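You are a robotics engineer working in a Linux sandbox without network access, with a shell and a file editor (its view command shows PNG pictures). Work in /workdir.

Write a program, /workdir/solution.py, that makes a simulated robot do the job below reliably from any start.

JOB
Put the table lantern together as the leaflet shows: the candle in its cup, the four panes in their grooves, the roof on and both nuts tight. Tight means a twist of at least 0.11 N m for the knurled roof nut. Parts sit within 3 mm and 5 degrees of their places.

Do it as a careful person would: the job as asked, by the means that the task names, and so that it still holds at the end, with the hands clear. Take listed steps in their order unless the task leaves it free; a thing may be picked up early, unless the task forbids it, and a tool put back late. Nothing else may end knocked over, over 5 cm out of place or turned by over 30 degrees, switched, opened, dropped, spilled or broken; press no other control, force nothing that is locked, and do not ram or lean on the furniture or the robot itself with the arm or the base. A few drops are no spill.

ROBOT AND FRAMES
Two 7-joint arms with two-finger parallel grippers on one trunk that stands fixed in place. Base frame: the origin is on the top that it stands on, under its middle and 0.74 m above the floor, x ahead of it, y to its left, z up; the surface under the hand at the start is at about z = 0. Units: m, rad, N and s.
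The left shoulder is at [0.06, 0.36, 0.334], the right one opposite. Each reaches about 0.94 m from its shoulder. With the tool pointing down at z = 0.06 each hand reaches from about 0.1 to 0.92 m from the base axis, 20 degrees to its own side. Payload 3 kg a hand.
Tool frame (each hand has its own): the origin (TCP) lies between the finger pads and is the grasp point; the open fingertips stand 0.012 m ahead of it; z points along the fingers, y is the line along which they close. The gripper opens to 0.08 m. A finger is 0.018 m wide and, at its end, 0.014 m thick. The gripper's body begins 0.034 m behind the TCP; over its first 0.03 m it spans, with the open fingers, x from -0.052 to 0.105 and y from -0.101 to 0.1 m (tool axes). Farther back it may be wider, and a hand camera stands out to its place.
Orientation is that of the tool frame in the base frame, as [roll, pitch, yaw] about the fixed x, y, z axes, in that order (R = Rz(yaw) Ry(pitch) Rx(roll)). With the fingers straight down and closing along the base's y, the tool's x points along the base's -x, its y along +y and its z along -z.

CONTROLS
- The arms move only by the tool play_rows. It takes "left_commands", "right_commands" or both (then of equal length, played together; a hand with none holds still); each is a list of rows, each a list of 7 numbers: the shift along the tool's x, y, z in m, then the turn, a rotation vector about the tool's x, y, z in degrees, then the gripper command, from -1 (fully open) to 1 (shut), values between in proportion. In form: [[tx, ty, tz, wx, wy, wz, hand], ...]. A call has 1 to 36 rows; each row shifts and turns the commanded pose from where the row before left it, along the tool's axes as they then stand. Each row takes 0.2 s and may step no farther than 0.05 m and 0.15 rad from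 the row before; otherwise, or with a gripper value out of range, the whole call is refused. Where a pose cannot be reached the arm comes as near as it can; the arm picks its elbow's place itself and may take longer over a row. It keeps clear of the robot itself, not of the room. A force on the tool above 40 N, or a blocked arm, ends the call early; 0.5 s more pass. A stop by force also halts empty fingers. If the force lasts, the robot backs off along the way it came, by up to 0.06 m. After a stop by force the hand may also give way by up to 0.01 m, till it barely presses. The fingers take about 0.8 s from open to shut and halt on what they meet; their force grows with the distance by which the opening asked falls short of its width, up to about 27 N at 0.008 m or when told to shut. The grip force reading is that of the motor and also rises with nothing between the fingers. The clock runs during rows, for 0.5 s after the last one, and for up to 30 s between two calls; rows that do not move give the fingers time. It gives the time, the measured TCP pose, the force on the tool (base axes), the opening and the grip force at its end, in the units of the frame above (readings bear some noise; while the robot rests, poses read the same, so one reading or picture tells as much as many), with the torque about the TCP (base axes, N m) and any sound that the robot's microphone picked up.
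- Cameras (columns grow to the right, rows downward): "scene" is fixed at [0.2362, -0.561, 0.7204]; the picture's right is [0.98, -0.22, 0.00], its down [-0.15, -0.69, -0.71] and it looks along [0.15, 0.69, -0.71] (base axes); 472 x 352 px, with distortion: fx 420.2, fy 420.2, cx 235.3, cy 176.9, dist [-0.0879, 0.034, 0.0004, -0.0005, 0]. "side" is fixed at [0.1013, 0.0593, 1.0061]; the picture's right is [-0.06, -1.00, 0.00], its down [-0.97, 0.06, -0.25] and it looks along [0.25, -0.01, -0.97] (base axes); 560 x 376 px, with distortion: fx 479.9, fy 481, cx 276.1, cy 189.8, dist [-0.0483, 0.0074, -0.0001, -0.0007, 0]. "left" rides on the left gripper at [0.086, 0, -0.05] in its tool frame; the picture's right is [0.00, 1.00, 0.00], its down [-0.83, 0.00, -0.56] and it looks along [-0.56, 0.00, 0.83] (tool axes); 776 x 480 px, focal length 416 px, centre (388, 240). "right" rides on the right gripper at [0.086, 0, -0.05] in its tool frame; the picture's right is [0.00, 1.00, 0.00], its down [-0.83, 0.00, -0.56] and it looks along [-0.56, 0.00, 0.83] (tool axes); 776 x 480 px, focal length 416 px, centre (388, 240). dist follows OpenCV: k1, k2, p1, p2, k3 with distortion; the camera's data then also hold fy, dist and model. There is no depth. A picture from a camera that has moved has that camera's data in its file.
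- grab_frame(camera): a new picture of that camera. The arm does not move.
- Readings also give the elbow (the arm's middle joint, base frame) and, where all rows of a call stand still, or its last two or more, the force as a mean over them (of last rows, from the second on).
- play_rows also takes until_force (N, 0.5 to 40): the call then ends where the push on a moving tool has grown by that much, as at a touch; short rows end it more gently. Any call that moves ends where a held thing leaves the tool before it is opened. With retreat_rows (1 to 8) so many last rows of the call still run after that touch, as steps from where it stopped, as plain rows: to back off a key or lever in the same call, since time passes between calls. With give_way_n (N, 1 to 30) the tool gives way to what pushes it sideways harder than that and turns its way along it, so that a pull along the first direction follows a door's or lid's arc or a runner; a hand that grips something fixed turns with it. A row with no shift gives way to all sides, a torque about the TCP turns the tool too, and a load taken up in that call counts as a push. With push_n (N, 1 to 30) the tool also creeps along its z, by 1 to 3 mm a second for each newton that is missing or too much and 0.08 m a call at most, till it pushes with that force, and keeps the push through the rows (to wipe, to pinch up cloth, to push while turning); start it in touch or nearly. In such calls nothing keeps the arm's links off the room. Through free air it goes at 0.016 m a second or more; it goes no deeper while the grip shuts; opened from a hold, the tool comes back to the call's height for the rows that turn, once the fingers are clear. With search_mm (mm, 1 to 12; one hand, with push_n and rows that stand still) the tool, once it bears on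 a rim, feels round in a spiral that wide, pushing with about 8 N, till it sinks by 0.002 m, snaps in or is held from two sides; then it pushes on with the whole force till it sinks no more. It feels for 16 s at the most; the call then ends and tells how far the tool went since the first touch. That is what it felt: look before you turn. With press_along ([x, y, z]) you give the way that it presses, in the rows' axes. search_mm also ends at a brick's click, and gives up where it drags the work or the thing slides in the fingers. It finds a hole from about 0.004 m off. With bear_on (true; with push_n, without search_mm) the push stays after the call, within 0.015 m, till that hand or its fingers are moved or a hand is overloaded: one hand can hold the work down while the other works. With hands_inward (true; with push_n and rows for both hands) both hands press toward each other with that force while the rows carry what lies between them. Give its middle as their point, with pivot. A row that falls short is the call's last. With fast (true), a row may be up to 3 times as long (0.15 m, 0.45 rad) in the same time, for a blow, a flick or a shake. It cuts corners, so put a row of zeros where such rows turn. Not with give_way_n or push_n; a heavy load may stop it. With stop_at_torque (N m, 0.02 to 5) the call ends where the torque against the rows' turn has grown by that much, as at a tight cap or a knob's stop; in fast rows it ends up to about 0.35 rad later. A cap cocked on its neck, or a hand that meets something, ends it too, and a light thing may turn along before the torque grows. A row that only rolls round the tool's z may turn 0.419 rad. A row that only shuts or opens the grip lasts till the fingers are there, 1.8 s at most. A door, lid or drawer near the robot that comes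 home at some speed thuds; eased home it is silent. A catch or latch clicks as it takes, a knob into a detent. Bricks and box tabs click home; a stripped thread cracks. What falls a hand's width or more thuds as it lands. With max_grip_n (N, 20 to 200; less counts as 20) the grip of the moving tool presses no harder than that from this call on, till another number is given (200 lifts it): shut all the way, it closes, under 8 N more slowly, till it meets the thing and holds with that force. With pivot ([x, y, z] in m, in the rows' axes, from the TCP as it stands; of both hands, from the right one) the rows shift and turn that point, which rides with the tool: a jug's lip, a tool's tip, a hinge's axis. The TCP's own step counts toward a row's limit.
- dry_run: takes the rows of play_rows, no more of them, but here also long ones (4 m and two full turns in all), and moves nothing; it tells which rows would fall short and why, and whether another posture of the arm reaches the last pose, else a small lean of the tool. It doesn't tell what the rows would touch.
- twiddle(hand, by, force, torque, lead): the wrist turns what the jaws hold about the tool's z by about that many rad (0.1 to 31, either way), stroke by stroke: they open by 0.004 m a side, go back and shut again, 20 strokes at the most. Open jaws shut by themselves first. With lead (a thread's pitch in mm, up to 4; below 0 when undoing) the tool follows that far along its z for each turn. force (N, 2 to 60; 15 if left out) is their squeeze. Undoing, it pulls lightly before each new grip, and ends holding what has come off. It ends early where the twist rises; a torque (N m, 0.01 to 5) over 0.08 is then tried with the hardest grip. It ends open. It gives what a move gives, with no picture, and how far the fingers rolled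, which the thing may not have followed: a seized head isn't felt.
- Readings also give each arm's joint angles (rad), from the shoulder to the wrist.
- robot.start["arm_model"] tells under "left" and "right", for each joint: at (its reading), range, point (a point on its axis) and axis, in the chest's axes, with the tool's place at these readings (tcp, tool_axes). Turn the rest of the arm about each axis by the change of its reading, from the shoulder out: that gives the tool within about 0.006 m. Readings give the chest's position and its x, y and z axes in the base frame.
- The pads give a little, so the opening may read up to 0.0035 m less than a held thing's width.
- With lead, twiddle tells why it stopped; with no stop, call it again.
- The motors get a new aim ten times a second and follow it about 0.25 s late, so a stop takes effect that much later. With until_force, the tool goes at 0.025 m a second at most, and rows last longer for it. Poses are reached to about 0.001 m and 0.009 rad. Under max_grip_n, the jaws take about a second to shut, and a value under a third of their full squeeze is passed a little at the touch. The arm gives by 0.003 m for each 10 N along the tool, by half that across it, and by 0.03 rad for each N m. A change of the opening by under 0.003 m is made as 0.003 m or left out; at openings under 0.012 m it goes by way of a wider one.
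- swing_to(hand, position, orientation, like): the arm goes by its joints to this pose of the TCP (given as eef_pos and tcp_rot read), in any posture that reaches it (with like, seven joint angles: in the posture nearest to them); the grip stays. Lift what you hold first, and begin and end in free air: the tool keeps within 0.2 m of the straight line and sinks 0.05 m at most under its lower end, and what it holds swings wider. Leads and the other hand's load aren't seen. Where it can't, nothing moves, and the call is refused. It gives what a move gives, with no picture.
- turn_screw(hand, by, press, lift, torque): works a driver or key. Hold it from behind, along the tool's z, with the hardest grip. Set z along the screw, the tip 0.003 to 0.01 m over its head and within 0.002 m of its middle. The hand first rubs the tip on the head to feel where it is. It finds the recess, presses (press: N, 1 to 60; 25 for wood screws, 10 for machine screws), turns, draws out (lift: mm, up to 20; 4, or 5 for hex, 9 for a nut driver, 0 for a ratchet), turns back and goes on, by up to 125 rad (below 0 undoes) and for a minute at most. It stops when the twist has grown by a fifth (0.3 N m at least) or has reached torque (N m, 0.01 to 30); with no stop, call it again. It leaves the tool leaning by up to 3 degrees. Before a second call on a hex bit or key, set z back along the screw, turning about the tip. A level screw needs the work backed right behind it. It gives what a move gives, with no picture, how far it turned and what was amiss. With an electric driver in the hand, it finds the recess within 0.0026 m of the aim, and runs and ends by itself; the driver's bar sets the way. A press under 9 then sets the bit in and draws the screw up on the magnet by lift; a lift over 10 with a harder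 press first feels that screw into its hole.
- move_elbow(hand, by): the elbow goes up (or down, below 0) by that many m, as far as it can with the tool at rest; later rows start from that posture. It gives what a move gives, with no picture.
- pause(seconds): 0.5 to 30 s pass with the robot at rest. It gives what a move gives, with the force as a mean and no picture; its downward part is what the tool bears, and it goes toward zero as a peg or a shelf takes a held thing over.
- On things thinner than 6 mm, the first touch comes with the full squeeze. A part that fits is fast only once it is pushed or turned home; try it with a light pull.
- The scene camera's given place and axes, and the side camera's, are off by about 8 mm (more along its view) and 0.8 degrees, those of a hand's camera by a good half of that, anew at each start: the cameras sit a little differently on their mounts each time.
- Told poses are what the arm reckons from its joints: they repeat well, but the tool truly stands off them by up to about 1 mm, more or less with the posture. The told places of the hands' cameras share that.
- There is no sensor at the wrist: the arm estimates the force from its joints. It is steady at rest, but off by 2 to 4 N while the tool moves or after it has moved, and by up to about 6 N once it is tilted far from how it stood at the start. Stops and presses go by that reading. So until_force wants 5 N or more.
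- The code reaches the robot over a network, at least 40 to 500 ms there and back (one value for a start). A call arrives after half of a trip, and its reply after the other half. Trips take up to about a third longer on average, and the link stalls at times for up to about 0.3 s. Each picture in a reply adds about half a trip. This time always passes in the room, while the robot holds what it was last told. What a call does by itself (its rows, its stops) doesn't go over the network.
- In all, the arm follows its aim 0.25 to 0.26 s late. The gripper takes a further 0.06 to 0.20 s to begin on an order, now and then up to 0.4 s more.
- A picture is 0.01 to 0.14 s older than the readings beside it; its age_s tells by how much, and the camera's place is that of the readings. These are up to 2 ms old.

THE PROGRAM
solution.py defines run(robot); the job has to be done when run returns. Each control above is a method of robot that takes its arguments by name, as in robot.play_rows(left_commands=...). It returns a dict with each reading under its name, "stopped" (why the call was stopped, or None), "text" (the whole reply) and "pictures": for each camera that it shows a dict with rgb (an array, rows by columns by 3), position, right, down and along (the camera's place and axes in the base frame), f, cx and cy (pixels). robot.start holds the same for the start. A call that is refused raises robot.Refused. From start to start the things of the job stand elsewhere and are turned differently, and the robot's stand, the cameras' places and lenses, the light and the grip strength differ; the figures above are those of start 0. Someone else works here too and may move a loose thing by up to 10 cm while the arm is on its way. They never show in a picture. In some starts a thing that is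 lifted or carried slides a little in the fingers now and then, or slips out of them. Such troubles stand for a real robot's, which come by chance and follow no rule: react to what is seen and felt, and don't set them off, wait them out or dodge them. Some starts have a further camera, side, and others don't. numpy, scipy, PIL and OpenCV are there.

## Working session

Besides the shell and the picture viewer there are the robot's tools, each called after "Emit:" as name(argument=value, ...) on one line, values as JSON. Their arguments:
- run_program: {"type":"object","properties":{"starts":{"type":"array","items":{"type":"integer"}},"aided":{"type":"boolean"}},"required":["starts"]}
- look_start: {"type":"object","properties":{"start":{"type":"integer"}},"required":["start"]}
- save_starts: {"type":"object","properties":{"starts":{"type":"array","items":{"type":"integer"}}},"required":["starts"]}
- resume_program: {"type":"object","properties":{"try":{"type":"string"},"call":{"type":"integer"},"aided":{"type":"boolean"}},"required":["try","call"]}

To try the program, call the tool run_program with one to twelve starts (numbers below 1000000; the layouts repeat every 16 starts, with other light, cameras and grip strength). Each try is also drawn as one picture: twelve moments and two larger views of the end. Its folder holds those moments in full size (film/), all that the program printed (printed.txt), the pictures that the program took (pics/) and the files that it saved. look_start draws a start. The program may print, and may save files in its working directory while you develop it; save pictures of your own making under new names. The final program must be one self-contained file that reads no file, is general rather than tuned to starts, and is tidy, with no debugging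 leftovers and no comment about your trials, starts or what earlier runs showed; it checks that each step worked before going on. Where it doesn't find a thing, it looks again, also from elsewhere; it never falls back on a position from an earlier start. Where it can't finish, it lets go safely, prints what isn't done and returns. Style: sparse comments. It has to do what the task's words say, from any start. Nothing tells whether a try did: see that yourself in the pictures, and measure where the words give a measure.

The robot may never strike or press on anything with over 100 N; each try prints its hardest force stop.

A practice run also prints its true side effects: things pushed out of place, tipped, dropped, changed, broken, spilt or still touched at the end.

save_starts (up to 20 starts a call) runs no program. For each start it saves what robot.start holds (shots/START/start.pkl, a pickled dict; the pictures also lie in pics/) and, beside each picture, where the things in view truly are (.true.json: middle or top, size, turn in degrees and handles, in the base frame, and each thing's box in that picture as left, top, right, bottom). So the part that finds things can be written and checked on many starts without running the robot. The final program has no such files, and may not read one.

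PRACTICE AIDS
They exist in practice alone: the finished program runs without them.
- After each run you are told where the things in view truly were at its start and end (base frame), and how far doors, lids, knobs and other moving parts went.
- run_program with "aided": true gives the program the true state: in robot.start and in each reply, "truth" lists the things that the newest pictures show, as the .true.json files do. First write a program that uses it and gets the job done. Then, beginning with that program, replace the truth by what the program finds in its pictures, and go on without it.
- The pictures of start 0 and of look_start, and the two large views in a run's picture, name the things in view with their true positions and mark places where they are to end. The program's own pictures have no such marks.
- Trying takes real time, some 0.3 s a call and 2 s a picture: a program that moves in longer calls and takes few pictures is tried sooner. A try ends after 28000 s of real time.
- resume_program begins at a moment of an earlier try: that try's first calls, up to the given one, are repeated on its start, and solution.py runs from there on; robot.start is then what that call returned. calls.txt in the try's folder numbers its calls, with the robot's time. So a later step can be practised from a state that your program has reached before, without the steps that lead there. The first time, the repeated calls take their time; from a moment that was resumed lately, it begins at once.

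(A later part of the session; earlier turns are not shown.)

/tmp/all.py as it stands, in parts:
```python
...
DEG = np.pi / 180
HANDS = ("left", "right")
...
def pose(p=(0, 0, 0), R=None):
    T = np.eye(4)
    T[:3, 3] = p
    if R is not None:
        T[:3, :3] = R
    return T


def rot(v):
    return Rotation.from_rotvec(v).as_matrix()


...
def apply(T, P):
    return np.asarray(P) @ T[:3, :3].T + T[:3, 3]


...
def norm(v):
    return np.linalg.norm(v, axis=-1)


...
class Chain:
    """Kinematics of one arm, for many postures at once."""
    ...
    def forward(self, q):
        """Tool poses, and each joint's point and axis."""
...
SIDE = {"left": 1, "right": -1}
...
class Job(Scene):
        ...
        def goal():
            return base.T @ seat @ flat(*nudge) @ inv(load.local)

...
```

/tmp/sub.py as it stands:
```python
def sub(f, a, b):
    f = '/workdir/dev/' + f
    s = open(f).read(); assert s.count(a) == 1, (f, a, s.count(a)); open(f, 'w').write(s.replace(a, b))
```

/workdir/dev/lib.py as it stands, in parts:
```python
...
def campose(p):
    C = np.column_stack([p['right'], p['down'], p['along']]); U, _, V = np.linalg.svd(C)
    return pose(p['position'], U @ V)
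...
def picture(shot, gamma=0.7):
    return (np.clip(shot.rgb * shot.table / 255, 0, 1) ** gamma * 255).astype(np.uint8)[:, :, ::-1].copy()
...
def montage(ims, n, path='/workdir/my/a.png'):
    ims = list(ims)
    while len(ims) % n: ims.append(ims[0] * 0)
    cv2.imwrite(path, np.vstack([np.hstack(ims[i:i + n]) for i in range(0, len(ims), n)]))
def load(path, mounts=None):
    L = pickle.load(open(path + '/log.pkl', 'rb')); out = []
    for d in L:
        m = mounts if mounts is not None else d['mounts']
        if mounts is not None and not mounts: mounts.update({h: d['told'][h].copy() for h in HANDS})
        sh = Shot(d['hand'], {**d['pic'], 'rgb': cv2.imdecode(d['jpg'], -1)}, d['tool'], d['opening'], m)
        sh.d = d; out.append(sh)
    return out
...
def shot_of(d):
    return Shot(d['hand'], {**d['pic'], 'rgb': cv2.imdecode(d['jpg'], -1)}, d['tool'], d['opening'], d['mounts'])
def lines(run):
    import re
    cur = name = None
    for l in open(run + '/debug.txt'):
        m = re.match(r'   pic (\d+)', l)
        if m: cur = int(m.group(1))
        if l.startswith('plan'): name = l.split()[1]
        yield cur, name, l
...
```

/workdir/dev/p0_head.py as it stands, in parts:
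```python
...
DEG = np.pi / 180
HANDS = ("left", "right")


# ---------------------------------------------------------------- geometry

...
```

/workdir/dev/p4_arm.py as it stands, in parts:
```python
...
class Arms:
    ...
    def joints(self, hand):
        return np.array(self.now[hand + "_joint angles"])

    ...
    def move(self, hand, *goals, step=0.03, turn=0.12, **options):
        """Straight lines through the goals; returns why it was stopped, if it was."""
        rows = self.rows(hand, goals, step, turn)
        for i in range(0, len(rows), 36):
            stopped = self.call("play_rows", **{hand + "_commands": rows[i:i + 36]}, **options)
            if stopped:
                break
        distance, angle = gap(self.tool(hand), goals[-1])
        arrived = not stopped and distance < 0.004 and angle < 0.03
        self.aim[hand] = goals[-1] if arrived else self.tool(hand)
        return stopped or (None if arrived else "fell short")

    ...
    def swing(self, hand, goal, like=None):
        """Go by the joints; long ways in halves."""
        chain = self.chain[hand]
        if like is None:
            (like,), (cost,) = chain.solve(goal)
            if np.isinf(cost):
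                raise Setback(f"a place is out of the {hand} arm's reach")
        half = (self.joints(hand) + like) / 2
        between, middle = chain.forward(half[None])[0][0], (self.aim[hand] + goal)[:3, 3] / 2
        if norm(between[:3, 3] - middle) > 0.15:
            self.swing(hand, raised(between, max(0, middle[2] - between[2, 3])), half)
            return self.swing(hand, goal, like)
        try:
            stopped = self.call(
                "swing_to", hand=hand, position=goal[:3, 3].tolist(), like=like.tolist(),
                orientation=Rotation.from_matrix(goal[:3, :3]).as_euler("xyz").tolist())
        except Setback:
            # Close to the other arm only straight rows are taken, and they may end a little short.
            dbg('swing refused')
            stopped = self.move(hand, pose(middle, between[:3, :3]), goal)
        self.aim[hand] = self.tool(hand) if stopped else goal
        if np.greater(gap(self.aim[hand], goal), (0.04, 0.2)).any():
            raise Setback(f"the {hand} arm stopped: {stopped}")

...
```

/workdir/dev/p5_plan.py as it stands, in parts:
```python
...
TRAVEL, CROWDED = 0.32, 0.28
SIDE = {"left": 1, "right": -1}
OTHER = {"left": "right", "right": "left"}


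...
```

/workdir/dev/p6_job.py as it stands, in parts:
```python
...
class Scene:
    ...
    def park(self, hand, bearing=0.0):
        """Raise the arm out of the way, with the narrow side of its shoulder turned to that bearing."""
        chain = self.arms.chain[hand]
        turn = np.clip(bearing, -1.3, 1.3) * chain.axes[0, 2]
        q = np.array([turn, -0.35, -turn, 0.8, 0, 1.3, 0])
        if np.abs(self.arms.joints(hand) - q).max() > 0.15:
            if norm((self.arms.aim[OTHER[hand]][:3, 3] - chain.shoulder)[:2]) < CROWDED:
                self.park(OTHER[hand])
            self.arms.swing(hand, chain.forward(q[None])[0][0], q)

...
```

Emit:
save_starts(starts=[48,49,50,51,52,53,54,55,56,57,58,59,60,61,62,63,64,65,66,67])

```text
shots/48: start.pkl, pics/000_scene.true.json, pics/000_right.true.json, pics/000_left.true.json, pics/000_side.true.json
shots/49: start.pkl, pics/000_scene.true.json, pics/000_right.true.json, pics/000_left.true.json, pics/000_side.true.json
shots/50: start.pkl, pics/000_scene.true.json, pics/000_right.true.json, pics/000_left.true.json, pics/000_side.true.json
shots/51: start.pkl, pics/000_scene.true.json, pics/000_right.true.json, pics/000_left.true.json, pics/000_side.true.json
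shots/52: start.pkl, pics/000_scene.true.json, pics/000_right.true.json, pics/000_left.true.json, pics/000_side.true.json
shots/53: start.pkl, pics/000_scene.true.json, pics/000_right.true.json, pics/000_left.true.json, pics/000_side.true.json
shots/54: start.pkl, pics/000_scene.true.json, pics/000_right.true.json, pics/000_left.true.json, pics/000_side.true.json
shots/55: start.pkl, pics/000_scene.true.json, pics/000_right.true.json, pics/000_left.true.json, pics/000_side.true.json
shots/56: start.pkl, pics/000_scene.true.json, pics/000_right.true.json, pics/000_left.true.json, pics/000_side.true.json
shots/57: start.pkl, pics/000_scene.true.json, pics/000_right.true.json, pics/000_left.true.json, pics/000_side.true.json
shots/58: start.pkl, pics/000_scene.true.json, pics/000_right.true.json, pics/000_left.true.json, pics/000_side.true.json
shots/59: start.pkl, pics/000_scene.true.json, pics/000_right.true.json, pics/000_left.true.json, pics/000_side.true.json
shots/60: start.pkl, pics/000_scene.true.json, pics/000_right.true.json, pics/000_left.true.json, pics/000_side.true.json
shots/61: start.pkl, pics/000_scene.true.json, pics/000_right.true.json, pics/000_left.true.json, pics/000_side.true.json
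shots/62: start.pkl, pics/000_scene.true.json, pics/000_right.true.json, pics/000_left.true.json, pics/000_side.true.json
shots/63: start.pkl, pics/000_scene.true.json, pics/000_right.true.json, pics/000_left.true.json, pics/000_side.true.json
shots/64: start.pkl, pics/000_scene.true.json, pics/000_right.true.json, pics/000_left.true.json, pics/000_side.true.json
shots/65: start.pkl, pics/000_scene.true.json, pics/000_right.true.json, pics/000_left.true.json, pics/000_side.true.json
shots/66: start.pkl, pics/000_scene.true.json, pics/000_right.true.json, pics/000_left.true.json, pics/000_side.true.json
shots/67: start.pkl, pics/000_scene.true.json, pics/000_right.true.json, pics/000_left.true.json, pics/000_side.true.json
```

Emit:
save_starts(starts=[68,69,70,71,72,73,74,75,76,77,78,79,80,81,82,83,84,85,86,87])

```text
shots/68: start.pkl, pics/000_scene.true.json, pics/000_right.true.json, pics/000_left.true.json, pics/000_side.true.json
shots/69: start.pkl, pics/000_scene.true.json, pics/000_right.true.json, pics/000_left.true.json, pics/000_side.true.json
shots/70: start.pkl, pics/000_scene.true.json, pics/000_right.true.json, pics/000_left.true.json, pics/000_side.true.json
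shots/71: start.pkl, pics/000_scene.true.json, pics/000_right.true.json, pics/000_left.true.json, pics/000_side.true.json
shots/72: start.pkl, pics/000_scene.true.json, pics/000_right.true.json, pics/000_left.true.json, pics/000_side.true.json
shots/73: start.pkl, pics/000_scene.true.json, pics/000_right.true.json, pics/000_left.true.json, pics/000_side.true.json
shots/74: start.pkl, pics/000_scene.true.json, pics/000_right.true.json, pics/000_left.true.json, pics/000_side.true.json
shots/75: start.pkl, pics/000_scene.true.json, pics/000_right.true.json, pics/000_left.true.json, pics/000_side.true.json
shots/76: start.pkl, pics/000_scene.true.json, pics/000_right.true.json, pics/000_left.true.json, pics/000_side.true.json
shots/77: start.pkl, pics/000_scene.true.json, pics/000_right.true.json, pics/000_left.true.json, pics/000_side.true.json
shots/78: start.pkl, pics/000_scene.true.json, pics/000_right.true.json, pics/000_left.true.json, pics/000_side.true.json
shots/79: start.pkl, pics/000_scene.true.json, pics/000_right.true.json, pics/000_left.true.json, pics/000_side.true.json
shots/80: start.pkl, pics/000_scene.true.json, pics/000_right.true.json, pics/000_left.true.json, pics/000_side.true.json
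shots/81: start.pkl, pics/000_scene.true.json, pics/000_right.true.json, pics/000_left.true.json, pics/000_side.true.json
shots/82: start.pkl, pics/000_scene.true.json, pics/000_right.true.json, pics/000_left.true.json, pics/000_side.true.json
shots/83: start.pkl, pics/000_scene.true.json, pics/000_right.true.json, pics/000_left.true.json, pics/000_side.true.json
shots/84: start.pkl, pics/000_scene.true.json, pics/000_right.true.json, pics/000_left.true.json, pics/000_side.true.json
shots/85: start.pkl, pics/000_scene.true.json, pics/000_right.true.json, pics/000_left.true.json, pics/000_side.true.json
shots/86: start.pkl, pics/000_scene.true.json, pics/000_right.true.json, pics/000_left.true.json, pics/000_side.true.json
shots/87: start.pkl, pics/000_scene.true.json, pics/000_right.true.json, pics/000_left.true.json, pics/000_side.true.json
```

Emit:
save_starts(starts=[88,89,90,91,92,93,94,95,96,97,98,99,100,101,102,103,104,105,106,107])

```text
shots/88: start.pkl, pics/000_scene.true.json, pics/000_right.true.json, pics/000_left.true.json, pics/000_side.true.json
shots/89: start.pkl, pics/000_scene.true.json, pics/000_right.true.json, pics/000_left.true.json, pics/000_side.true.json
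shots/90: start.pkl, pics/000_scene.true.json, pics/000_right.true.json, pics/000_left.true.json, pics/000_side.true.json
shots/91: start.pkl, pics/000_scene.true.json, pics/000_right.true.json, pics/000_left.true.json, pics/000_side.true.json
shots/92: start.pkl, pics/000_scene.true.json, pics/000_right.true.json, pics/000_left.true.json, pics/000_side.true.json
shots/93: start.pkl, pics/000_scene.true.json, pics/000_right.true.json, pics/000_left.true.json, pics/000_side.true.json
shots/94: start.pkl, pics/000_scene.true.json, pics/000_right.true.json, pics/000_left.true.json, pics/000_side.true.json
shots/95: start.pkl, pics/000_scene.true.json, pics/000_right.true.json, pics/000_left.true.json, pics/000_side.true.json
shots/96: start.pkl, pics/000_scene.true.json, pics/000_right.true.json, pics/000_left.true.json, pics/000_side.true.json
shots/97: start.pkl, pics/000_scene.true.json, pics/000_right.true.json, pics/000_left.true.json, pics/000_side.true.json
shots/98: start.pkl, pics/000_scene.true.json, pics/000_right.true.json, pics/000_left.true.json, pics/000_side.true.json
shots/99: start.pkl, pics/000_scene.true.json, pics/000_right.true.json, pics/000_left.true.json, pics/000_side.true.json
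shots/100: start.pkl, pics/000_scene.true.json, pics/000_right.true.json, pics/000_left.true.json, pics/000_side.true.json
shots/101: start.pkl, pics/000_scene.true.json, pics/000_right.true.json, pics/000_left.true.json, pics/000_side.true.json
shots/102: start.pkl, pics/000_scene.true.json, pics/000_right.true.json, pics/000_left.true.json, pics/000_side.true.json
shots/103: start.pkl, pics/000_scene.true.json, pics/000_right.true.json, pics/000_left.true.json, pics/000_side.true.json
shots/104: start.pkl, pics/000_scene.true.json, pics/000_right.true.json, pics/000_left.true.json, pics/000_side.true.json
shots/105: start.pkl, pics/000_scene.true.json, pics/000_right.true.json, pics/000_left.true.json, pics/000_side.true.json
shots/106: start.pkl, pics/000_scene.true.json, pics/000_right.true.json, pics/000_left.true.json, pics/000_side.true.json
shots/107: start.pkl, pics/000_scene.true.json, pics/000_right.true.json, pics/000_left.true.json, pics/000_side.true.json
```

```bash
cd /workdir; ls shots | sort -n | tr '\n' ' '; cat > dev/st.py <<'EOF'
import glob,json,os,numpy as np
def things(s):
    T={}
    for f in glob.glob(f'/workdir/shots/{s}/pics/*.true.json'):
        for th in json.load(open(f))['things']: T[(th['name'],tuple(th['centre']))]=th
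    return list(T.values())
S=sorted(int(s) for s in os.listdir('/workdir/shots'))
if __name__=='__main__':
  for lay in range(16):
    out=[]
    for s in S:
        if s%16!=lay: continue
        t={th['name'].split()[-1]:th for th in things(s)}
        f=t.get('frame'); y=(f or t.get('sign') or t.get('ashtray') or {'yaw':np.nan})['yaw']
        out.append(f"{s}:{y+90:.0f}"+(f"({f['centre'][0]*100:.0f},{f['centre'][1]*100:.0f})" if f else ''))
    print(lay,*out)
EOF
python3 dev/st.py
```

```text
0 1 2 3 4 5 6 7 8 9 10 11 12 13 14 15 27 39 43 48 49 50 51 52 53 54 55 56 57 58 59 60 61 62 63 64 65 66 67 68 69 70 71 72 73 74 75 76 77 78 79 80 81 82 83 84 85 86 87 88 89 90 91 92 93 94 95 96 97 98 99 100 101 102 103 104 105 106 107 0 0:5(34,-3) 48:5(34,-3) 64:5(34,-3) 80:5(34,-3) 96:5(34,-3)
1 1:4(34,-16) 49:4(34,-16) 65:4(34,-16) 81:4(34,-16) 97:4(34,-16)
2 2:5 50:5(31,-7) 66:5(31,-7) 82:5(31,-7) 98:5(31,-7)
3 3:-6(31,-18) 51:-6(31,-18) 67:-6(31,-18) 83:-6(31,-18) 99:-6(31,-18)
4 4:-5(32,-19) 52:-5(32,-19) 68:-5(32,-19) 84:-5(32,-19) 100:-5(32,-19)
5 5:0(33,6) 53:0(33,6) 69:0(33,6) 85:0(33,6) 101:0(33,6)
6 6:7(34,-16) 54:7(34,-16) 70:7(34,-16) 86:7 102:7(34,-16)
7 7:6(29,-6) 39:6(29,-6) 55:6(29,-6) 71:6 87:6(29,-6) 103:6(29,-6)
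8 8:5(34,-10) 56:5(34,-10) 72:5(34,-10) 88:5(34,-10) 104:5(34,-10)
9 9:7(34,1) 57:7(34,1) 73:7(34,1) 89:7(34,1) 105:7(34,1)
10 10:2(26,-13) 58:2(26,-13) 74:2(26,-13) 90:nan 106:2(26,-13)
11 11:40(30,-10) 27:40(30,-10) 43:40(30,-10) 59:40(30,-10) 75:40(30,-10) 91:40(30,-10) 107:nan
12 12:5 60:nan 76:5 92:5(28,-7)
13 13:-1(33,-6) 61:-1(33,-6) 77:-1(33,-6) 93:-1(33,-6)
14 14:0(31,-1) 62:0 78:0(31,-1) 94:0
15 15:7(31,-2) 63:7 79:7(31,-2) 95:7
```

```bash
cd /workdir; grep -B9 -A5 -m1 '^SETBACK.*held thing' runs/032_start39/debug.txt | grep -v '>>' | sed 's/ q \[[^]]*\]//; s/  */ /g' | cut -c1-190; echo; for r in runs/03[0-2]_* runs/02*_*; do [ -f $r/debug.txt ] && awk -v r=$r '/^plan/{p=$2} /^ +\[.*held thing left/{print r, p, $0; print "      prev", prev} /^ +\[/{prev=$0}' $r/debug.txt; done | sed 's/ q \[[^]]*\]//; s/ r \[[^]]*\]//; s/ M \[[^]]*\]//; s/ F \[[^]]*\]//; s/  */ /g; s/(.* hand).*//; s/play_rows//' | cut -c1-150
```

```text
 [193 349.1] play_rows left {'until_force': 10} p [ 311.1 -210.6 112.4] r [ 0.25 -0.05 -82.48] F [0.2 0.7 1.3] M [0.25, -0.01, 0.33] open 0.0241 0.1 
 [194 350.9] play_rows left p [ 311. -210.5 112.4] r [ 0.07 -0.07 -82.48] F [0.2 0.4 1.2] M [0.25, 0.0, 0.33] open 0.003 29.8 
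 pic 40 call 195 left step/pick/lift
held [ -0.56 -0. 107.4 ]
 [196 353.4] play_rows left p [ 311.1 -210.7 142.6] r [ 0.16 0.03 -82.48] F [ 0.5 0.9 -1.3] M [0.21, 0.06, -0.15] open 0.003 30.0 
 pic 41 call 197 left step/pick/lift
regard pane [ 0. -0. 0.08] [ 0. -0. -0.]
 [198 355.5] play_rows left p [ 311. -210.2 220.6] r [ 0.17 -0.15 -82.48] F [ 1.7 1.3 -0.1] M [-0.06, 0.11, 0.18] open 0.0 23.6 stopped in row 3 (left hand): the held thing left the tool; th
SETBACK the left arm stopped: stopped in row 3 (left hand): the held thing left the tool; the commanded pose is now the measured one
 pic 42 call 199 left run/assemble/retreat
 [200 358.1] play_rows left p [ 310.4 -209.7 320.1] r [ 0.16 0.03 -82.48] F [ 0.7 -0.8 -1.8] M [0.47, 0.02, 0.0] open 0.0 23.1 
plan pane 0.6 left [ 311.03 -210.55 112.5 ] -82 0
 [201 360.7] swing_to left p [ 311.2 -210.5 319.6] r [ 8.41 9.93 -82.14] F [1.1 0.6 1.7] M [-0.02, 0.2, 0.31] open 0.0 23.2 
 pic 43 call 202 left step/pick/sight

runs/031_start17 pane [161 276.5]  left p [ 242.2 -338.7 237.5] open 0.0 25.0 stopped in row 4 
 prev [159 275.0]  left p [ 242.1 -338.4 148.5] open 0.0026 32.4 
runs/031_start20 roof [214 389.8]  left p [451.4 -24.4 202.9] open 0.0 28.2 stopped in row 5 
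 prev [212 387.9]  left p [451.3 -24.3 76.6] open 0.0332 36.1 
runs/031_start20 nut [253 459.1]  left p [340.2 92.1 48.1] open 0.0 27.7 stopped in row 1 
 prev [250 458.2]  left p [340. 92.3 45.7] open 0.0124 0.1 
runs/031_start21 cup [46 94.5]  right p [138. 72.7 54.5] open 0.0213 0.2 stopped in row 4 
 prev [45 93.0]  right p [138.3 73. 24.1] open 0.0433 27.6 
runs/031_start22 pane [104 187.2]  right p [ 450.6 -346.2 228.4] open 0.0 20.6 stopped in row 3 
 prev [102 185.8]  right p [ 450.6 -345.9 142.2] open 0.003 28.0 
runs/032_start36 nut [280 552.2]  left p [340.8 91.5 44.8] open 0.0 23.9 stopped in row 4 
 prev [279 550.8]  left p [341. 91.4 15.1] open 0.0186 29.7 
runs/032_start37 cup [93 155.5]  right p [93.7 40.9 55.5] open 0.0294 0.0 stopped in row 4 
 prev [92 153.5]  right p [93.5 41.1 25.3] open 0.0433 34.5 
runs/032_start39 pane [198 355.5]  left p [ 311. -210.2 220.6] open 0.0 23.6 stopped in row 3 
 prev [196 353.4]  left p [ 311.1 -210.7 142.6] open 0.003 30.0 
runs/032_start42 roof [278 462.3]  left p [319.7 120.2 208.1] open 0.0 19.7 stopped in row 5 
 prev [277 461.0]  left p [320.3 119.9 320. ] open 0.034 39.9 
runs/024_start5 nut [528 836.3]  left p [279.1 106.2 159.1] open 0.0 15.5 stopped in row 3 
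 prev [527 834.6]  left p [278.5 106.2 159. ] open 0.0178 20.3 
runs/024_start5 nut [571 901.4]  left p [277.6 122.1 158.8] open 0.0 15.8 stopped in row 6 
 prev [570 899.0]  left p [275.9 126.3 157.4] open 0.0189 19.6 
runs/024_start5 nut [602 946.6]  left p [278.4 138. 159.2] open 0.0 15.5 stopped in row 6 
 prev [601 944.3]  left p [278.1 142.4 157.4] open 0.0189 19.6 
runs/025_start1 roof [204 362.6]  right p [118.7 176.5 83.1] open 0.0 25.5 stopped in row 1 
 prev [203 361.9]  right p [118.8 176.5 77.7] open 0.0335 0.0 
runs/025_start2 pane [123 276.4]  left p [ 320.4 -347.6 142.3] open 0.0 32.6 stopped in row 3 
 prev [121 273.8]  left p [ 320.8 -347.4 112.6] open 0.003 42.0 
runs/027_start2 candle [113 255.1]  right p [306.9 -74.9 164.9] open 0.0 29.1 stopped in row 8 
 prev [110 250.5] swing_to right p [308.5 -74.6 319.7] open 0.0343 42.4 
runs/028_start2 pane [153 368.7]  left p [ 242.9 -327.1 148.5] open 0.0 32.8 stopped in row 3 
 prev [151 366.0]  left p [ 243.2 -327.5 119. ] open 0.0025 42.6 
```

```bash
cd /workdir/dev; cat > v12.py <<'EOF'
# orthophotos in the table's axes from the fixed cameras
from lib import *
from st import things
import json
ims=[]
for s in map(int,sys.argv[1:]):
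    t={th['name'].split()[-1]:th for q in range(s,108,16) for th in things(q)}
    a=(t['frame']['yaw']+90)*DEG
    U,V=np.meshgrid(np.arange(1.0,-1.0,-0.005),np.arange(1.1,-0.4,-0.005)); P=np.stack([V*np.cos(a)-U*np.sin(a),V*np.sin(a)+U*np.cos(a),0*U],-1)
    L=[]
    for q in range(s,108,16):
      for cam in ('scene','side'):
        f=f'/workdir/shots/{q}/pics/000_{cam}'
        if not os.path.exists(f+'.png'): continue
        p=json.load(open(f+'.json')); im=cv2.imread(f+'.png')
        C=apply(inv(campose(p)),P); n=C[...,:2]/np.maximum(C[...,2:],1e-3); r2=(n**2).sum(-1,keepdims=True); d=p.get('dist',[0,0]); uv=(n*(1+d[0]*r2+d[1]*r2**2)*p['f']+(p['cx'],p['cy'])).astype(np.float32)
        uv[r2[...,0]>1.2]=-9
        o=cv2.remap(im.astype(np.float32),uv,None,cv2.INTER_LINEAR,borderValue=(np.nan,)*3); L.append(o)
    im=np.nan_to_num(np.nanmedian(L,0)).astype(np.uint8)
    for x in (0,0.6,0.7,0.8,0.9): y=int((1.1-x)/0.005); cv2.line(im,(0,y),(30,y),(0,255,0)); cv2.line(im,(190,y),(210,y),(0,255,0)); cv2.line(im,(120,y),(130,y),(0,255,0)); cv2.line(im,(270,y),(280,y),(0,255,0))
    cv2.putText(im,str(s),(5,290),0,0.6,(0,255,255)); ims.append(im)
    R=rot((0,0,-a)); print(s,{k:(R@t[k]['centre'])[:2].round(2).tolist() for k in ('frame','leaflet','sign','ashtray') if k in t})
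montage(ims,4)
EOF
python3 -W ignore v12.py 0 1 2 3 4 5 6 7 8 9 10 11 12 13 14 15
```

```text
0 {'frame': [0.34, -0.06], 'leaflet': [0.63, -0.01], 'ashtray': [0.73, 0.44]}
1 {'frame': [0.32, -0.19], 'leaflet': [0.64, -0.18], 'sign': [0.71, -0.69]}
2 {'frame': [0.3, -0.1], 'leaflet': [0.62, -0.15], 'sign': [0.69, -0.6]}
3 {'frame': [0.32, -0.14], 'leaflet': [0.68, -0.12], 'sign': [0.71, -0.64], 'ashtray': [0.71, 0.36]}
4 {'frame': [0.34, -0.16], 'leaflet': [0.7, -0.13], 'sign': [0.73, -0.66], 'ashtray': [0.73, 0.34]}
5 {'frame': [0.33, 0.06], 'leaflet': [0.7, 0.07], 'ashtray': [0.72, 0.55]}
6 {'frame': [0.31, -0.2], 'leaflet': [0.65, -0.16], 'ashtray': [0.71, 0.29]}
7 {'frame': [0.28, -0.09], 'leaflet': [0.61, -0.12], 'sign': [0.67, -0.6], 'ashtray': [0.67, 0.4]}
8 {'frame': [0.33, -0.13], 'leaflet': [0.65, -0.07], 'sign': [0.72, -0.63], 'ashtray': [0.72, 0.37]}
9 {'frame': [0.34, -0.03], 'leaflet': [0.67, 0.05], 'sign': [0.73, -0.53], 'ashtray': [0.73, 0.47]}
10 {'frame': [0.26, -0.14], 'leaflet': [0.56, -0.07], 'sign': [0.65, -0.64]}
11 {'frame': [0.16, -0.27], 'leaflet': [0.49, -0.34], 'sign': [0.56, -0.77]}
12 {'frame': [0.27, -0.09], 'leaflet': [0.62, -0.04], 'sign': [0.66, -0.59], 'ashtray': [0.66, 0.41]}
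13 {'frame': [0.33, -0.05], 'leaflet': [0.67, -0.11], 'sign': [0.72, -0.55], 'ashtray': [0.72, 0.45]}
14 {'frame': [0.31, -0.01], 'leaflet': [0.66, 0.09], 'sign': [0.7, -0.51], 'ashtray': [0.7, 0.49]}
15 {'frame': [0.3, -0.06], 'leaflet': [0.61, -0.13], 'ashtray': [0.7, 0.44]}
```

View /workdir/my/a.png

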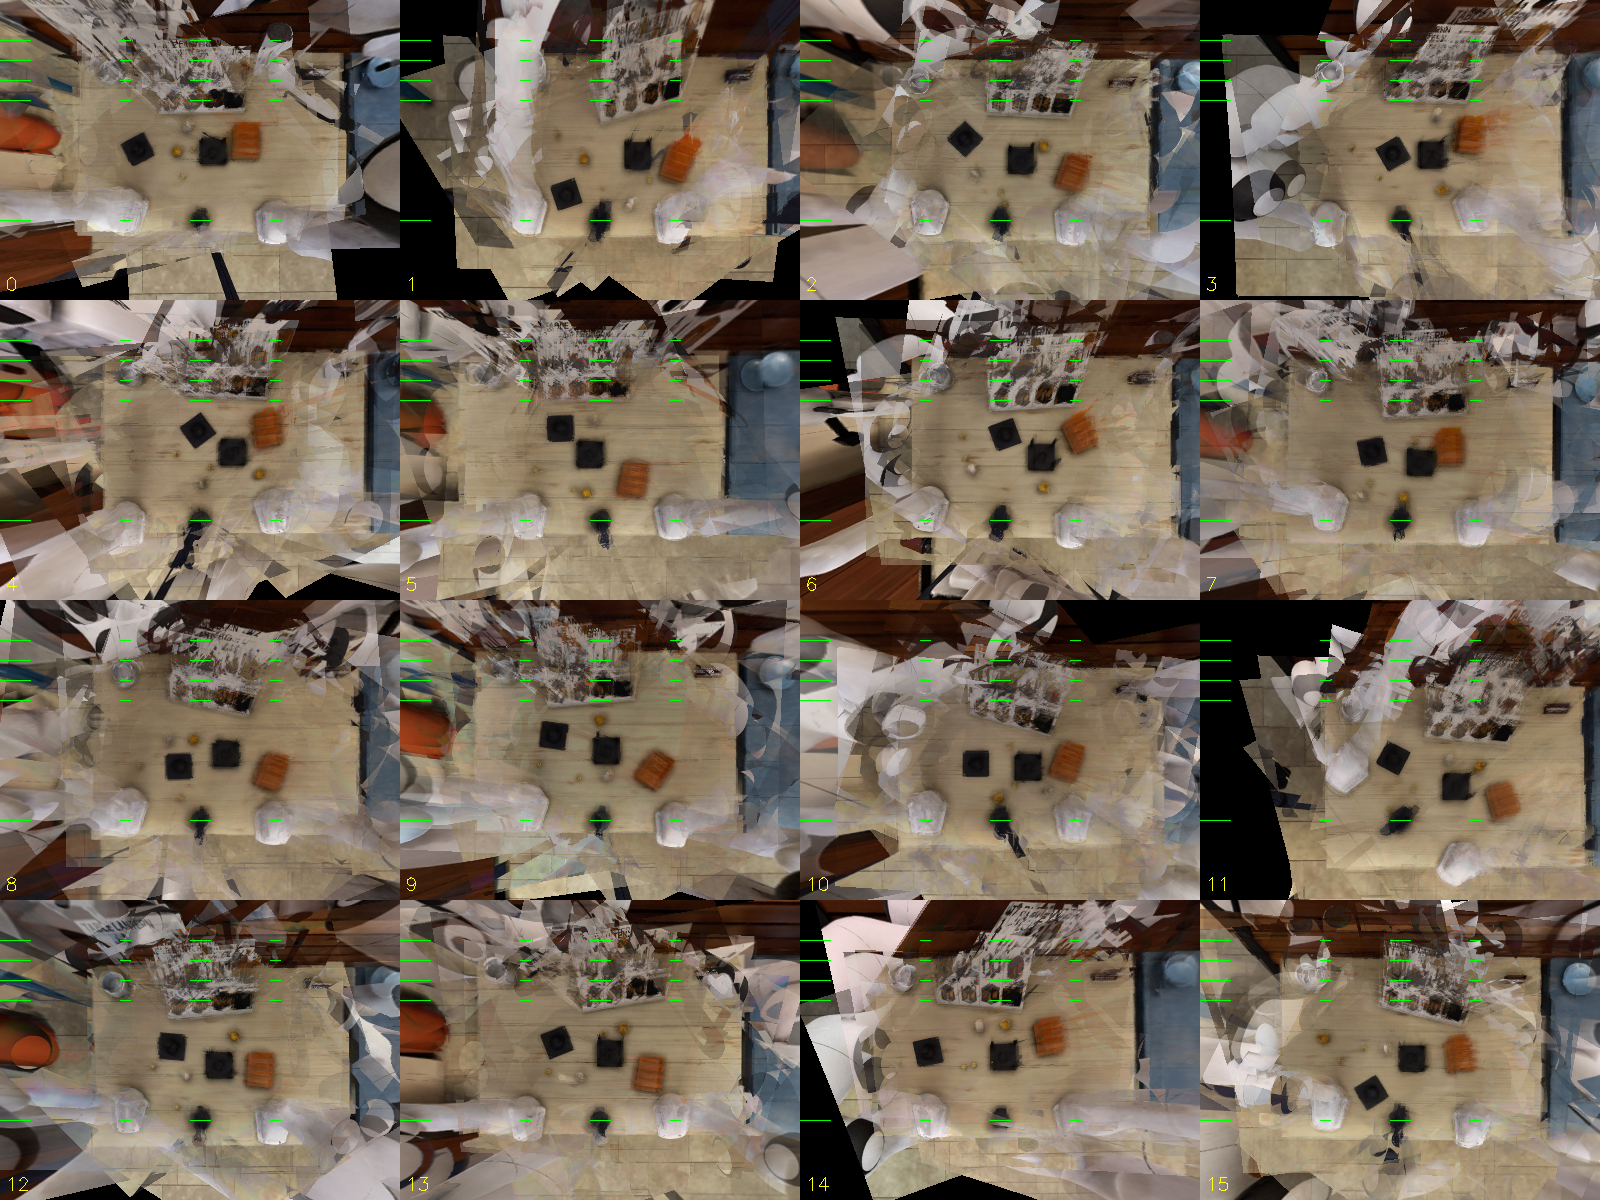

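```bash
cd /workdir/dev; cat > l27.py <<'EOF'
# reach of the swings in the logs
from lib import *
from st import things
import re
HP=np.array([(0,s*.103,z) for s in (-1,1) for z in (-.034,-.1)]+[(.107,0,-.045),(0,.05,.012),(0,-.05,.012)])
def chains(s):
    st=pickle.load(open(f'/workdir/shots/{s%16}/start.pkl','rb')); chest=pose(st['chest position'],np.array(st['chest axes']).T)
    return {h:Chain(st['arm_model'][h],chest) for h in HANDS},{h:np.array(st[h+'_joint angles']) for h in HANDS}
def sweep(ch,a,b):
    T,pts,_=ch.forward(np.linspace(a,b,15)); return np.vstack([apply(t,HP) for t in T]),pts
def swings(run):
    s=int(run.split('start')[1]); C,q=chains(s)
    for l in open(run+'/debug.txt'):
        m=re.match(r' +\[(\d+) \S+ (\w+) (left|right).* q \[([^\]]*)\]',l)
        if m:
            h=m.group(3); b=np.array(m.group(4).split(),float)
            if m.group(2)=='swing_to': yield m.group(1),h,C[h],q[h],b
            q[h]=b
def table(s):
    t={th['name'].split()[-1]:th for q in range(s%16,108,16) for th in things(q)}
    a=(t['frame']['yaw']+90)*DEG; return np.array([np.cos(a),np.sin(a),0]),np.array(t['frame']['centre'])
if __name__=='__main__':
  for run in sys.argv[1:]:
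    n,f=table(int(run.split('start')[1])); R=[]
    for k,h,ch,a,b in swings(run):
        P,pts=sweep(ch,a,b); R.append((round(((P-f)@n).max(),3),round(norm(P[:,:2]).max(),3),k,h[0],round(pts[:,3,0].min(),2),round(np.abs(pts[:,3,1]).max(),2)))
    print(run[-11:],'beyond frame',[(float(r[0]),r[2]+r[3]) for r in sorted(R)[::-1][:4]],'radius',max(r[1] for r in R),'elbow',min(r[4] for r in R),max(r[5] for r in R))
EOF
python3 l27.py ../runs/031_start{27,16,21} ../runs/032_start{43,42,39,33}; python3 -c "
import pickle
for s in (0,11,10):
    st=pickle.load(open(f'/workdir/shots/{s}/start.pkl','rb')); print(st['left_eef_pos'],st['right_eef_pos'],st['left_joint angles'])
print(st['arm_model']['left']['range'])"
```

```text
031_start27 beyond frame [(0.482, '378l'), (0.47, '194l'), (0.456, '3l'), (0.455, '138l')] radius 0.682 elbow -0.2 0.54
031_start16 beyond frame [(0.333, '2l'), (0.314, '403l'), (0.313, '402l'), (0.269, '21l')] radius 0.755 elbow -0.02 0.45
031_start21 beyond frame [(0.318, '233r'), (0.315, '4r'), (0.302, '474l'), (0.302, '473l')] radius 0.837 elbow -0.21 0.55
032_start43 beyond frame [(0.597, '452l'), (0.592, '196l'), (0.573, '454l'), (0.566, '456l')] radius 0.787 elbow -0.06 0.53
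032_start42 beyond frame [(0.396, '2l'), (0.38, '3l'), (0.327, '22l'), (0.322, '21l')] radius 0.824 elbow -0.06 0.57
032_start39 beyond frame [(0.427, '2l'), (0.411, '135r'), (0.378, '136r'), (0.372, '137l')] radius 0.787 elbow -0.13 0.5
032_start33 beyond frame [(0.352, '2l'), (0.334, '3l'), (0.327, '194l'), (0.327, '193l')] radius 0.823 elbow -0.08 0.55
[0.5408, 0.3338, 0.2718] [0.562, -0.2085, 0.2959] [0.052, -0.12, 0.002, 2.375, 0.0, 0.887, 0.054]
[0.5872, 0.0084, 0.2955] [0.406, -0.3216, 0.3138] [0.538, 0.29, 0.056, 1.778, -0.019, 1.073, 0.6]
[0.4812, -0.0587, 0.3662] [0.4285, -0.5171, 0.2667] [0.609, 0.119, 0.182, 1.833, -0.023, 1.194, 0.798]
[[-2.86234, 2.86234], [-1.72788, 1.72788], [-2.86234, 2.86234], [0.10472, 3.03687], [-2.86234, 2.86234], [-0.57596, 3.12414], [-3.64774, 2.07694]]
```

```bash
cd /workdir/dev; cat > l28.py <<'EOF'
from l27 import *
pairs=[]; others=[]
for run in glob.glob('../runs/03[12]_*'):
    S=list(swings(run))
    for h in HANDS:
        s=[x for x in S if x[1]==h]; ch=s[0][2]; z=lambda q:ch.forward(q[None])[0][0,2,3]
        for i,(k,_,_,a,b) in enumerate(s):
            if z(b)>1.0 and z(a)<1.0: pairs.append((h,ch,b,a if z(a)<0.62 else s[i-1][3],run[-2:],k))
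            elif z(a)>1.0 and z(b)<1.0 and i+1<len(s): pairs.append((h,ch,a,b if z(b)<0.62 else s[i+1][4],run[-2:],k))
            elif (z(a)<0.62 and z(b)<0.62) or min(z(a),z(b))>1: others.append((round(float(norm(sweep(ch,a,b)[0][:,:2]).max()),2),round(float(max(norm(sweep(ch,q,q)[0][:,:2]).max() for q in (a,b))),2),run[-2:],k))
pairs=[p for p in pairs if p[1].forward(p[3][None])[0][0,2,3]<0.7]
print(len(pairs),sorted(others)[::-1][:12])
pickle.dump([(h,a,b,r,k) for h,ch,a,b,r,k in pairs],open('/tmp/pairs.pkl','wb'))
for t in (0,0.3,0.6):
  for q2,q4,q6 in ((-0.7,1.7,1.3),(-0.9,1.8,1.3),(-0.7,1.7,1.8),(-0.9,1.7,1.8)):
    R=[];D=[]
    for h,ch,a,b,_,_ in pairs:
        v=np.array([-t*SIDE[h]*ch.axes[0,2],q2,0,q4,0,q6,0]); end=max(norm(sweep(ch,q,q)[0][:,:2]).max() for q in (b,))
        R.append((norm(sweep(ch,a,v)[0][:,:2]).max(),norm(sweep(ch,v,b)[0][:,:2]).max() * (end<0.6)))
        D.append([norm(ch.forward(((q+v)/2)[None])[0][0,:3,3]-ch.forward(np.array([q,v]))[0][:,:3,3].mean(0)) for q in (a,b)])
    print(t,q2,q4,q6,ch.forward(v[None])[0][0,:3,3],np.max(R,0),np.percentile(R,90,axis=0),'dev',np.max(D,0))
EOF
python3 l28.py
```

```text
285 [(0.79, 0.79, '43', '196'), (0.79, 0.79, '38', '261'), (0.79, 0.79, '25', '164'), (0.78, 0.78, '35', '188'), (0.78, 0.78, '17', '219'), (0.77, 0.77, '45', '139'), (0.77, 0.77, '29', '139'), (0.77, 0.77, '25', '445'), (0.76, 0.76, '25', '113'), (0.75, 0.75, '41', '139'), (0.75, 0.75, '41', '112'), (0.75, 0.75, '36', '203')]
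0 -0.7 1.7 1.3 [ 0.41 -0.36  0.83] [0.79 0.66] [0.66 0.63] dev [0.04 0.22]
0 -0.9 1.8 1.3 [ 0.33 -0.36  0.85] [0.8  0.64] [0.66 0.6 ] dev [0.06 0.24]
0 -0.7 1.7 1.8 [ 0.35 -0.36  0.74] [0.79 0.63] [0.66 0.61] dev [0.04 0.22]
0 -0.9 1.7 1.8 [ 0.26 -0.36  0.79] [0.79 0.62] [0.65 0.58] dev [0.05 0.25]
0.3 -0.7 1.7 1.3 [ 0.4  -0.26  0.83] [0.79 0.61] [0.65 0.58] dev [0.04 0.17]
0.3 -0.9 1.8 1.3 [ 0.32 -0.28  0.85] [0.79 0.61] [0.65 0.56] dev [0.06 0.2 ]
0.3 -0.7 1.7 1.8 [ 0.34 -0.27  0.74] [0.79 0.6 ] [0.65 0.56] dev [0.04 0.18]
0.3 -0.9 1.7 1.8 [ 0.25 -0.3   0.79] [0.79 0.6 ] [0.65 0.55] dev [0.05 0.21]
0.6 -0.7 1.7 1.3 [ 0.35 -0.16  0.83] [0.79 0.6 ] [0.65 0.54] dev [0.06 0.14]
0.6 -0.9 1.8 1.3 [ 0.28 -0.21  0.85] [0.79 0.6 ] [0.65 0.53] dev [0.07 0.17]
0.6 -0.7 1.7 1.8 [ 0.3  -0.2   0.74] [0.79 0.6 ] [0.65 0.53] dev [0.06 0.14]
0.6 -0.9 1.7 1.8 [ 0.23 -0.24  0.79] [0.79 0.6 ] [0.65 0.53] dev [0.06 0.18]
```

```bash
cd /workdir/dev; cat > l29.py <<'EOF'
from l27 import *
C,_=chains(0); ch=C['left']
for k in (1,0.6,0.4,0.2,0):
  print(k,[ (b,(ch.forward(q[None])[0][0,:3,3]*100).round().astype(int).tolist(),round(float(norm(sweep(ch,q,q)[0][:,:2]).max()),2)) for b in (-1.3,-0.7,0,0.5) for t in [b*ch.axes[0,2]] for q in [np.array([t,-0.35,-t*k,0.8,0,1.3,0])]])
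print(sorted({round(float(a[0]*SIDE[h]*C[h].axes[0,2]),1) for h,a,b,r,k in pickle.load(open('/tmp/pairs.pkl','rb'))}))
EOF
python3 l29.py
```

```text
1 [(-1.3, [52, 57, 96], 0.84), (-0.7, [40, 51, 105], 0.72), (0, [34, 36, 109], 0.56), (0.5, [37, 25, 107], 0.49)]
0.6 [(-1.3, [45, 32, 104], 0.64), (-0.7, [38, 37, 108], 0.61), (0, [34, 36, 109], 0.56), (0.5, [36, 35, 108], 0.54)]
0.4 [(-1.3, [37, 22, 107], 0.53), (-0.7, [35, 30, 108], 0.55), (0, [34, 36, 109], 0.56), (0.5, [35, 40, 109], 0.57)]
0.2 [(-1.3, [26, 14, 108], 0.41), (-0.7, [32, 24, 109], 0.49), (0, [34, 36, 109], 0.56), (0.5, [33, 45, 109], 0.59)]
0 [(-1.3, [14, 9, 109], 0.3), (-0.7, [28, 18, 109], 0.42), (0, [34, 36, 109], 0.56), (0.5, [31, 49, 109], 0.62)]
[-1.0, -0.9, -0.8, -0.7, -0.6, -0.5, -0.4, -0.3, -0.2, -0.1, -0.0, 0.1, 0.2]
```

```bash
cd /workdir/dev; python3 - <<'EOF'
from sub import sub
sub('p4_arm.py','''        half = (self.joints(hand) + like) / 2
        between, middle = chain.forward(half[None])[0][0], (self.aim[hand] + goal)[:3, 3] / 2
        if norm(between[:3, 3] - middle) > 0.15:
''','''        # Up and down, the arm passes folded and turned inward, clear of what stands behind the table.
        steep = abs((goal - self.aim[hand])[2, 3]) > 0.45
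        folded = np.array([-0.45 * SIDE[hand] * chain.axes[0, 2], -0.7, 0, 1.7, 0, 1.8, 0])
        half = folded if steep else (self.joints(hand) + like) / 2
        between, middle = chain.forward(half[None])[0][0], (self.aim[hand] + goal)[:3, 3] / 2
        if steep or norm(between[:3, 3] - middle) > 0.15:
''')
sub('p4_arm.py','steep = abs((goal - self.aim[hand])[2, 3]) > 0.45','low, high = sorted((goal[2, 3], self.aim[hand][2, 3]))\n        steep = low < 0.65 and high > 0.85')
sub('p6_job.py','q = np.array([turn, -0.35, -turn, 0.8, 0, 1.3, 0])','q = np.array([turn, -0.35, -0.4 * turn, 0.8, 0, 1.3, 0])')
sub('p5_plan.py','''SIDE = {"left": 1, "right": -1}
OTHER = {"left": "right", "right": "left"}
''','')
sub('p0_head.py','''HANDS = ("left", "right")
''','''HANDS = ("left", "right")
SIDE = {"left": 1, "right": -1}
OTHER = {"left": "right", "right": "left"}
''')
EOF
cat > l30.py <<'EOF'
from lib import *
run=sys.argv[1]; L=pickle.load(open(run+'/log.pkl','rb')); n=0
for i,name,l in lines(run):
    if name=='roof' and l.startswith(('track','near frame','regard','short','seat')):
        T={t['name'].split()[-1]:t for t in L[i]['truth']}; f=T.get('frame'); r=T.get('roof')
        extra=''
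        if l.startswith('track') and f: extra=('true',np.array(f['centre'][:2])*1000,f['yaw'])
        if l.startswith('regard') and r: extra=('true in hand',apply(inv(L[i]['tool']),r['centre'])*1000,r['tilt'],r['yaw'])
        if l.startswith('short'):
            T={t['name'].split()[-1]:t for t in L[i+1]['truth']}; r=T.get('roof'); extra=('true roof',np.array(r['centre'])*1000,r['yaw'],r['tilt'])
        print(i,' '.join(l.split()),*extra); n+=1
        if n>int(sys.argv[2]): break
EOF
python3 l30.py ../runs/032_start43 20
```

```text
52 track frame [ 298.23 -105.33 -0. ] 130.81 moved [ 0.15 -0.16 -0. ] 0.78 true [ 298. -105.] -49.0
53 track roof [210.04 227.2 0. ] 12.47 moved [-0.6 -0.7 0. ] 1.0
55 regard roof [0.27 0.3 1.15] [ 0. -0. 0.1] true in hand [-0.23 -1.57 18.16] 0 -168.0
55 seat roof [ 0. 0. 138.7] 0 0.46
56 track frame [ 296.3 -105.18 -0. ] 130.67 moved [-1.93 0.14 -0. ] 0.69 true [ 298. -105.] -49.0
56 regard roof [ 0.14 0.02 -0. ] [ 0.01 0.07 -0. ] true in hand [-0.23 -0.1  17.9 ] 0 -50.0
57 near frame [ 0.27 -0.29 0. ] 0.75
57 regard roof [ 0.01 -0. -0.01] [-0.02 0.03 0.01] true in hand [-0.48 -0.07 17.65] 0 -49.0
57 short by [ 0.33 0.09 14.04] true roof [ 300. -106.  180.] -50.0 0
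59 track frame [ 296.5 -105.11 -0. ] 130.63 moved [-2.01 0.51 -0. ] 0.7 true [ 298. -105.] -49.0
59 regard roof [-0. -0.06 0.01] [-0.03 0.05 -0.01] true in hand [-0.15  0.65 18.15] 0 -50.0
60 near frame [ 2.4 -1.04 0. ] 0.94
60 regard roof [-0. -0. -0.] [-0.02 0.01 -0. ] true in hand [ 0.16  0.59 17.5 ] 0 -50.0
60 short by [ 0.03 0.28 13.84] true roof [ 300. -106.  180.] -50.0 0
62 track frame [ 296.49 -105.07 -0. ] 130.66 moved [-2.41 1.09 -0. ] 0.73 true [ 298. -105.] -49.0
62 regard roof [-0.15 0.03 0.01] [0.01 0.1 0.1 ] true in hand [-0.47  0.39 18.38] 0 -50.0
63 near frame [ 2.24 -0.99 0. ] 0.93
63 regard roof [-0.01 -0. 0. ] [-0.01 -0. -0.01] true in hand [-0.46  0.08 17.56] 0 -50.0
63 short by [ 0.5 -0.11 14.15] true roof [ 299. -106.  180.] -50.0 0
65 track frame [ 296.21 -105.14 -0. ] 130.64 moved [-2.53 0.92 -0. ] 0.85 true [ 298. -105.] -49.0
65 regard roof [-0.02 -0.02 -0. ] [-0.01 0.01 0.02] true in hand [-0.59  0.45 17.74] 0 -51.0
```

```bash
cd /workdir/dev; python3 - <<'EOF'
from lib import *
L=pickle.load(open('../runs/032_start43/log.pkl','rb'))
montage([picture(shot_of(L[i]),0.7) for i in (56,57,58,61)],2)
EOF
cd ..; python3 dev/sum.py runs/03[012]_* | awk '/^(cup|candle|pane|roof|nut)/{n=gsub(/sh\(/,"sh("); if(n>0) c[$1" "n]++} END{for(k in c) print k, c[k]}' | sort | tr '\n' ';'
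```

```text
candle 1 29;cup 1 25;cup 2 1;cup 4 1;nut 1 44;nut 2 1;pane 1 103;pane 6 1;roof 1 20;roof 3 1;roof 5 1;roof 9 2;
```

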